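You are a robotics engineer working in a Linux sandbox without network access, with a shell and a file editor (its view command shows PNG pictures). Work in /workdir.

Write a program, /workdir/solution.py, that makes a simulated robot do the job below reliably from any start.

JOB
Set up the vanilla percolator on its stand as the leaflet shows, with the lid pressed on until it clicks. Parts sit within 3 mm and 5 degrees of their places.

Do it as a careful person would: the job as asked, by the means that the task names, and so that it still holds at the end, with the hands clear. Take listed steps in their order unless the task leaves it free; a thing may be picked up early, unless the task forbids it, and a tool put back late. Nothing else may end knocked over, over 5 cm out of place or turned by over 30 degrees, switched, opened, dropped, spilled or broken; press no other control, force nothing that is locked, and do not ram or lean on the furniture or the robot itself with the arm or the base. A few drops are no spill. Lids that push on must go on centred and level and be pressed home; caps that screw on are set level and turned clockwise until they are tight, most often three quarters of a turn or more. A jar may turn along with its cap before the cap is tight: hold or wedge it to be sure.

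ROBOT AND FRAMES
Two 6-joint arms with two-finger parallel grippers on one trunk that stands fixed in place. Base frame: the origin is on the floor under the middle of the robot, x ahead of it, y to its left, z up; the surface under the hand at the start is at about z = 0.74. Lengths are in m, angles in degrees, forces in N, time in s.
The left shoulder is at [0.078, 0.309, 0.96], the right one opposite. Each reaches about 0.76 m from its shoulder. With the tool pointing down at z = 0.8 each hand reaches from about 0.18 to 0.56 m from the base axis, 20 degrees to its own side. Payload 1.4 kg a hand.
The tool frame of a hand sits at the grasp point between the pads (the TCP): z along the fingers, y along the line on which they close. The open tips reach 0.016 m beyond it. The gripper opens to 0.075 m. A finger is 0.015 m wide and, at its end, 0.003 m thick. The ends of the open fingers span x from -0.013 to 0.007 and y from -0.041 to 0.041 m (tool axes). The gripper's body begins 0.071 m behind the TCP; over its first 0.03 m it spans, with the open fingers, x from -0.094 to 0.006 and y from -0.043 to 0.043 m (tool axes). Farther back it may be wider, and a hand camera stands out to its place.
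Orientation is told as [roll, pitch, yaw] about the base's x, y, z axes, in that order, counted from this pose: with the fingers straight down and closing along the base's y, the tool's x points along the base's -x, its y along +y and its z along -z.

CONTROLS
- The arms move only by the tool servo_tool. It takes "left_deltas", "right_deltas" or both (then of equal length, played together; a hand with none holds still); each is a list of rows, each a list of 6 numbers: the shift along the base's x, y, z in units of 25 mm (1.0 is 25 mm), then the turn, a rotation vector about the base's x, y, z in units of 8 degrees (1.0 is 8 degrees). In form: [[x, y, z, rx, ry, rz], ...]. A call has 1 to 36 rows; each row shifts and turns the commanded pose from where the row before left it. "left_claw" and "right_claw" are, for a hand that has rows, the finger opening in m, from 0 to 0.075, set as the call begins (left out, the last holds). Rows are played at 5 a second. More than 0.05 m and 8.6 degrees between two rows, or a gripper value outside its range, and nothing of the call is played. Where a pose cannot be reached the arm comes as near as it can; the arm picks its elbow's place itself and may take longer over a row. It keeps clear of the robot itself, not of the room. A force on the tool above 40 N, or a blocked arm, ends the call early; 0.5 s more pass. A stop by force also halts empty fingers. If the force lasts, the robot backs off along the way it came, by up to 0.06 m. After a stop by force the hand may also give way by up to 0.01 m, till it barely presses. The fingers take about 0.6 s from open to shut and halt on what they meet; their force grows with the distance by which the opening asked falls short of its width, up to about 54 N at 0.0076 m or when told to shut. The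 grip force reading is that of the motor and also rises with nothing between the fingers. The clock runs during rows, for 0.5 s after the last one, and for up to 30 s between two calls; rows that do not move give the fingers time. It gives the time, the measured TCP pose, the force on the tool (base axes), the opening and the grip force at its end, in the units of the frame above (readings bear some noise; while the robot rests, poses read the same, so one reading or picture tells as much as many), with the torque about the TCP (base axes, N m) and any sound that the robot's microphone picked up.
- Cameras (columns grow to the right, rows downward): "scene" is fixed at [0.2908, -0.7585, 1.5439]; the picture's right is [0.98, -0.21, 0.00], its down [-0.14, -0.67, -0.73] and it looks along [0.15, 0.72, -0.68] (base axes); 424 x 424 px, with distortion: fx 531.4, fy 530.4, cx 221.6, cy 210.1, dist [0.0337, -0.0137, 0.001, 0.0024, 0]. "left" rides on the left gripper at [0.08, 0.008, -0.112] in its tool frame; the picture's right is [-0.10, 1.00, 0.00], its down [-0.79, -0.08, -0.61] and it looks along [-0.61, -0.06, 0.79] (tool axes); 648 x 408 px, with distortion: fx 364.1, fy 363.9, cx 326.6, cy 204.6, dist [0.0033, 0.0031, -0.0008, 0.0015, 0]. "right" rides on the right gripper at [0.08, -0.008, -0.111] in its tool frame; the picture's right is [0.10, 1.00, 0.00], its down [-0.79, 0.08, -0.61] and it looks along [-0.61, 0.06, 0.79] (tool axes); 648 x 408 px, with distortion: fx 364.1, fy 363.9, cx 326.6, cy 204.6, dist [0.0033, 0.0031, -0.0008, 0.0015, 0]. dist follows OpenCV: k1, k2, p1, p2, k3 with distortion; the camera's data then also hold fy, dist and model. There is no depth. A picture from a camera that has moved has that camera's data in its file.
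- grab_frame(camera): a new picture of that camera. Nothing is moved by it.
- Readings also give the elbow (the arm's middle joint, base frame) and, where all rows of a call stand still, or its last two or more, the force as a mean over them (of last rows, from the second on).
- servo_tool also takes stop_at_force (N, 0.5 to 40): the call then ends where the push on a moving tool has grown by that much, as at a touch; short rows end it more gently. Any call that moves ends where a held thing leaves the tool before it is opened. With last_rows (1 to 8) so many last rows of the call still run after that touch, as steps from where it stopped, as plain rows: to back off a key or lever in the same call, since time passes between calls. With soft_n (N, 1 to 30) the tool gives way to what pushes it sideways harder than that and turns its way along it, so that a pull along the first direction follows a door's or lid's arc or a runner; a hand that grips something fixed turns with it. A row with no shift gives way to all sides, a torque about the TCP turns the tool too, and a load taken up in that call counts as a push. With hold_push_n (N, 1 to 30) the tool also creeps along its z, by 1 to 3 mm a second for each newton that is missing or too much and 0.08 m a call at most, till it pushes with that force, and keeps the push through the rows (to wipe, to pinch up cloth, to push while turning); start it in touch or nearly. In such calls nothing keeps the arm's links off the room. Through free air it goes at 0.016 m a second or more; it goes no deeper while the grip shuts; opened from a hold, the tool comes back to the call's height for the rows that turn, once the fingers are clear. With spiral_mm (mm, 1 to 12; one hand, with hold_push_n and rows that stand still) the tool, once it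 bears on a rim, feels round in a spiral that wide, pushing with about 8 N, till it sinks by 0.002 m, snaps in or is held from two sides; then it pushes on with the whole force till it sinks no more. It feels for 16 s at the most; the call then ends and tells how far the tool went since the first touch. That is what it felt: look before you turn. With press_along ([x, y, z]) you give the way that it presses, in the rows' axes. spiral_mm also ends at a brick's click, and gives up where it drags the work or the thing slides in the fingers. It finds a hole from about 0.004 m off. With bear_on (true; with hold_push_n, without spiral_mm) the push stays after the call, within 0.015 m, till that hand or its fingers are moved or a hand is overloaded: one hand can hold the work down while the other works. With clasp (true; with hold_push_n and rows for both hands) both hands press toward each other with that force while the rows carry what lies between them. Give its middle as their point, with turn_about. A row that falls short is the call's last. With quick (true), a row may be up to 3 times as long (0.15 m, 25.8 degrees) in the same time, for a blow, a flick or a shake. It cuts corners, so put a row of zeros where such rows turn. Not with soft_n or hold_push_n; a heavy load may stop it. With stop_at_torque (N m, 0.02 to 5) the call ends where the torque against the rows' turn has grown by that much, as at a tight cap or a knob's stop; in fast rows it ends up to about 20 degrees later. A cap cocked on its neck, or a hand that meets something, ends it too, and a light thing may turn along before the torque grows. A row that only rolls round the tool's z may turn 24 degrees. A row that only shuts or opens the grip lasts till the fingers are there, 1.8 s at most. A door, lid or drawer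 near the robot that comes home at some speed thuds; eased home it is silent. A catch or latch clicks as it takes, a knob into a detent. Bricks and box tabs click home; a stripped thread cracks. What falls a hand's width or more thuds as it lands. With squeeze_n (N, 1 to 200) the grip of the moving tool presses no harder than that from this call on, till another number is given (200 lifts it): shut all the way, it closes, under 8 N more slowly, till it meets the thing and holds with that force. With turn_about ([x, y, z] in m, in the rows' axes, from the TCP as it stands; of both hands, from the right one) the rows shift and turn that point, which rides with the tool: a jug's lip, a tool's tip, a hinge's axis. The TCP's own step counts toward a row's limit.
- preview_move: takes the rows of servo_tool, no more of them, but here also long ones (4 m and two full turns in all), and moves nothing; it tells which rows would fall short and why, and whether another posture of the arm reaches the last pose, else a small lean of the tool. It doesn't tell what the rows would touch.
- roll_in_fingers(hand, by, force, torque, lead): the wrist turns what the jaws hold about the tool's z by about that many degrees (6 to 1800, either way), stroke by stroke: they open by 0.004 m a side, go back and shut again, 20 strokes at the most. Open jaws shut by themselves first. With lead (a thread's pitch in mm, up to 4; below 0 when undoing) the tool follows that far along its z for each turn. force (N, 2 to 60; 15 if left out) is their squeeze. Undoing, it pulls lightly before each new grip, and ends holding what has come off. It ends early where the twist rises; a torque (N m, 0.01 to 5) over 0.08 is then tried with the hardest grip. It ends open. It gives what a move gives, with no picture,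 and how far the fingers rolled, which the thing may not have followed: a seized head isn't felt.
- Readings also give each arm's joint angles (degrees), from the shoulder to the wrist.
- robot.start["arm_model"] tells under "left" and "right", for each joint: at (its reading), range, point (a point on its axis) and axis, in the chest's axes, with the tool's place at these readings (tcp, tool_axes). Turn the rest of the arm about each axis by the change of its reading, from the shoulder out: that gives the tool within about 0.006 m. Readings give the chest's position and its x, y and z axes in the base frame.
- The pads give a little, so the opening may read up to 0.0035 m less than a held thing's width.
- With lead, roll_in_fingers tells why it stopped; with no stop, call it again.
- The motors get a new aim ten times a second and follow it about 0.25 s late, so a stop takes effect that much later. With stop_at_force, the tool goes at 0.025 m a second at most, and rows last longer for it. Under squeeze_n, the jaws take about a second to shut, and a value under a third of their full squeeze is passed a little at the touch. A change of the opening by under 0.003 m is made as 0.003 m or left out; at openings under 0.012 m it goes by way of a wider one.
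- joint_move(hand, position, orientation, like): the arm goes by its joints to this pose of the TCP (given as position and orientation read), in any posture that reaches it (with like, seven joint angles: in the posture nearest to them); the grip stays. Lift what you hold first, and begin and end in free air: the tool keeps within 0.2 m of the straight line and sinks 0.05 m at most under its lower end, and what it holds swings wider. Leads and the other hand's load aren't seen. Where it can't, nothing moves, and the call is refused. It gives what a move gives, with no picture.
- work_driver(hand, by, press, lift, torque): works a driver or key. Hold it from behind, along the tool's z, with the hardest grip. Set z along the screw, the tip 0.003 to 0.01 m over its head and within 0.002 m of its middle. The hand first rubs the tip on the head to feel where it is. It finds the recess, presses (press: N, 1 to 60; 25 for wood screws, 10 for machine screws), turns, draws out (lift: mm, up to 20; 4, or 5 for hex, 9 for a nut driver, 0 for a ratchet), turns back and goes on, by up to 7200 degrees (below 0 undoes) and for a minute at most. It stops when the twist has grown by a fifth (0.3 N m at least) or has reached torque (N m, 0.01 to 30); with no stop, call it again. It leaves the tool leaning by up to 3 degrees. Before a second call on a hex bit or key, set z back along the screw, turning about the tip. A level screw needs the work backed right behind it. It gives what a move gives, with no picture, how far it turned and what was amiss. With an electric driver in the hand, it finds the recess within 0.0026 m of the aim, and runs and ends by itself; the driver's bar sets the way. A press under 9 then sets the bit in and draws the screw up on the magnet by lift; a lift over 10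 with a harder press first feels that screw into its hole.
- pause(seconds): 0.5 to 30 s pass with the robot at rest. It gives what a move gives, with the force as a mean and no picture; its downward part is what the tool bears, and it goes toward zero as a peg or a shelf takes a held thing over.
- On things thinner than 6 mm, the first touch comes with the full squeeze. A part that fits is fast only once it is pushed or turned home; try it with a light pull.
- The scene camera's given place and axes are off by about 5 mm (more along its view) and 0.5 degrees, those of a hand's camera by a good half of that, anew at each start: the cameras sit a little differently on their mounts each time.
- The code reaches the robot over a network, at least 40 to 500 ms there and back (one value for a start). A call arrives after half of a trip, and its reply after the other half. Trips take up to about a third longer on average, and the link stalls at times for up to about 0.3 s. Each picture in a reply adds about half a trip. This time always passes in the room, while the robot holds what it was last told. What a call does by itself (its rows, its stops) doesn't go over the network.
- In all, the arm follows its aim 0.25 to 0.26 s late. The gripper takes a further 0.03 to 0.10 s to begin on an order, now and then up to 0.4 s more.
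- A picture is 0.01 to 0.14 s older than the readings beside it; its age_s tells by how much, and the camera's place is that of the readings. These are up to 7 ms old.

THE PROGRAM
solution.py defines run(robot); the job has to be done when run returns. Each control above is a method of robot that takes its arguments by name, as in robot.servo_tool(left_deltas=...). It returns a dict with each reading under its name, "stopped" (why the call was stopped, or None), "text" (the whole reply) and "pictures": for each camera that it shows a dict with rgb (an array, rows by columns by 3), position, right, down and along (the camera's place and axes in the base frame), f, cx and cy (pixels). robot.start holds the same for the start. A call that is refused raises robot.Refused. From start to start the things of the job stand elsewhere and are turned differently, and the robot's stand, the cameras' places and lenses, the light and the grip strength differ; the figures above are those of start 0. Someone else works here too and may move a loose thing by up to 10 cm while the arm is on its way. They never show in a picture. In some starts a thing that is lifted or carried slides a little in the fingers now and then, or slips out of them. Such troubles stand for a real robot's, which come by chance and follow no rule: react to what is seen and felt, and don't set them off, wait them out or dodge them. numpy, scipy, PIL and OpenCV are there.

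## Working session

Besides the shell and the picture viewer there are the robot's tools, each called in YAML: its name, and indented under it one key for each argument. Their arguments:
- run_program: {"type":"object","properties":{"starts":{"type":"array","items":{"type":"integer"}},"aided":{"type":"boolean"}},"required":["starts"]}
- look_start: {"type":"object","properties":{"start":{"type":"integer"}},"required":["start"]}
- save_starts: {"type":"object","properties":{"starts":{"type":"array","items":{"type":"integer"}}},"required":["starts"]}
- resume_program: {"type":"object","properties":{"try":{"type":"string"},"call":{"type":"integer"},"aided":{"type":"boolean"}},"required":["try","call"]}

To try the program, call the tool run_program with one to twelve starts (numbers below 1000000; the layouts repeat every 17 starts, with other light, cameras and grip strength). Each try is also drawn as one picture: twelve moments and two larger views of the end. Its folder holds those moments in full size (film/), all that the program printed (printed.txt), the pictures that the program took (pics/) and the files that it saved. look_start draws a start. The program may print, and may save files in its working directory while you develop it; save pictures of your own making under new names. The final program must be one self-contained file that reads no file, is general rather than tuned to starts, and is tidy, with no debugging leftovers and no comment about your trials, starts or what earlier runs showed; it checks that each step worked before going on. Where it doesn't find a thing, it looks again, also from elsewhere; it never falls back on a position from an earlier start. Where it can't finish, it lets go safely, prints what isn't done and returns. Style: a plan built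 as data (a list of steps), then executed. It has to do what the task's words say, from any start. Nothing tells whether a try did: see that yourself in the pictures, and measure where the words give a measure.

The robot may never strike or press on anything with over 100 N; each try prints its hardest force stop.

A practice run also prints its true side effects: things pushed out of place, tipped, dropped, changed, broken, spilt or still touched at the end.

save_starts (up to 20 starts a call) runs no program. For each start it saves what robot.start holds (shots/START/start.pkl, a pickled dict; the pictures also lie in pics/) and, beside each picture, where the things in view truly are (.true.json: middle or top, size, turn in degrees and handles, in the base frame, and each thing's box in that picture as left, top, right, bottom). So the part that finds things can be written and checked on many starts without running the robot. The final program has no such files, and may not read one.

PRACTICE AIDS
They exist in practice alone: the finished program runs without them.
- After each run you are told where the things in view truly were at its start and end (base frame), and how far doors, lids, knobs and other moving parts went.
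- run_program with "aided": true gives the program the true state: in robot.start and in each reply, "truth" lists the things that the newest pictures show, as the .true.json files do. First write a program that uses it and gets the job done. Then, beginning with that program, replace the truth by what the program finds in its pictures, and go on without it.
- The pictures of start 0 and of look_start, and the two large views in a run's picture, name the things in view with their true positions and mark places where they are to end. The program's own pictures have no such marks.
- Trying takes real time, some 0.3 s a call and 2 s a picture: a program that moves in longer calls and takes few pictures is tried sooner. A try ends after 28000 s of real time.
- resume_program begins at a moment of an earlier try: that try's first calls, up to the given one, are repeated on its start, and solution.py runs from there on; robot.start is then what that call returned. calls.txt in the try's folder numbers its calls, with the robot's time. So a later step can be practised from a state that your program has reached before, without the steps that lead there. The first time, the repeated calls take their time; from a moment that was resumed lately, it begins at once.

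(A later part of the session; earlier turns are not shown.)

View /workdir/pics/disc_268.png

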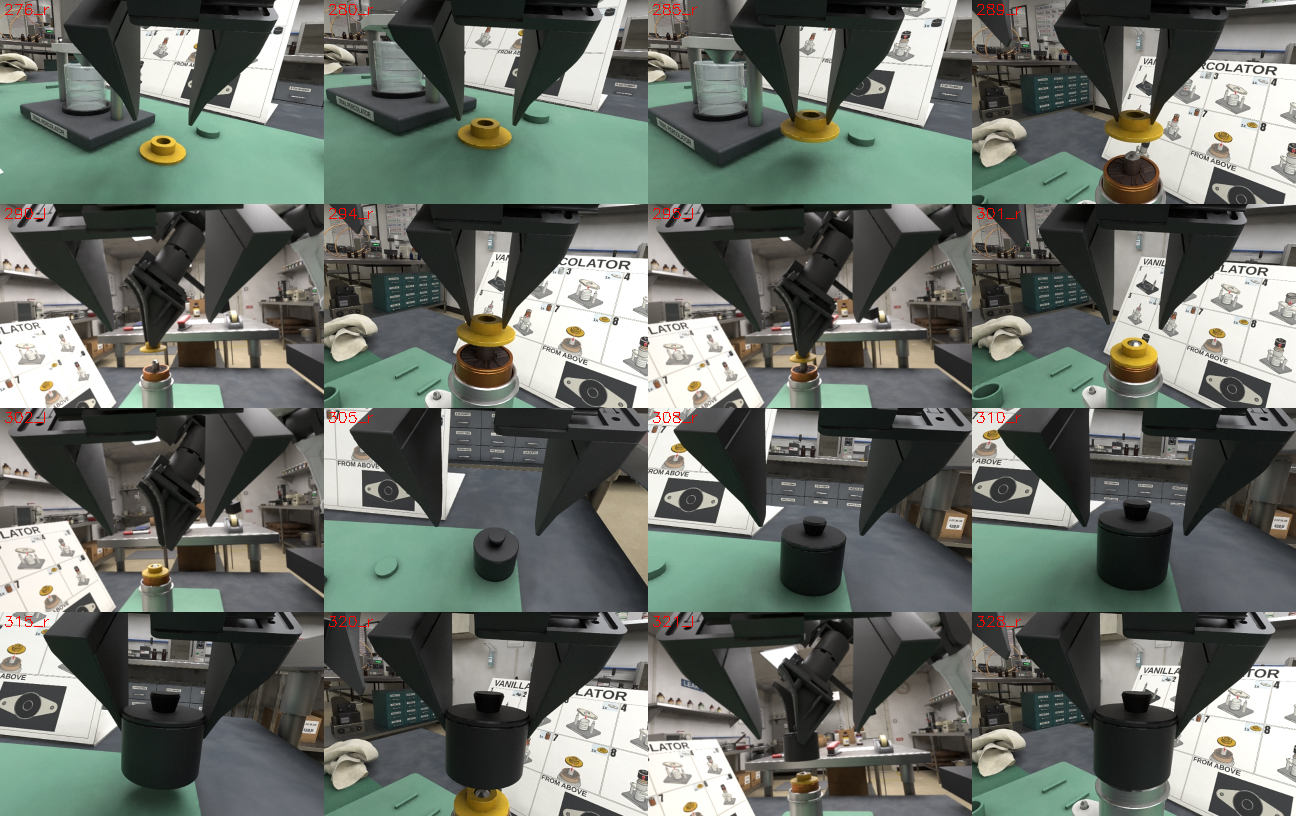

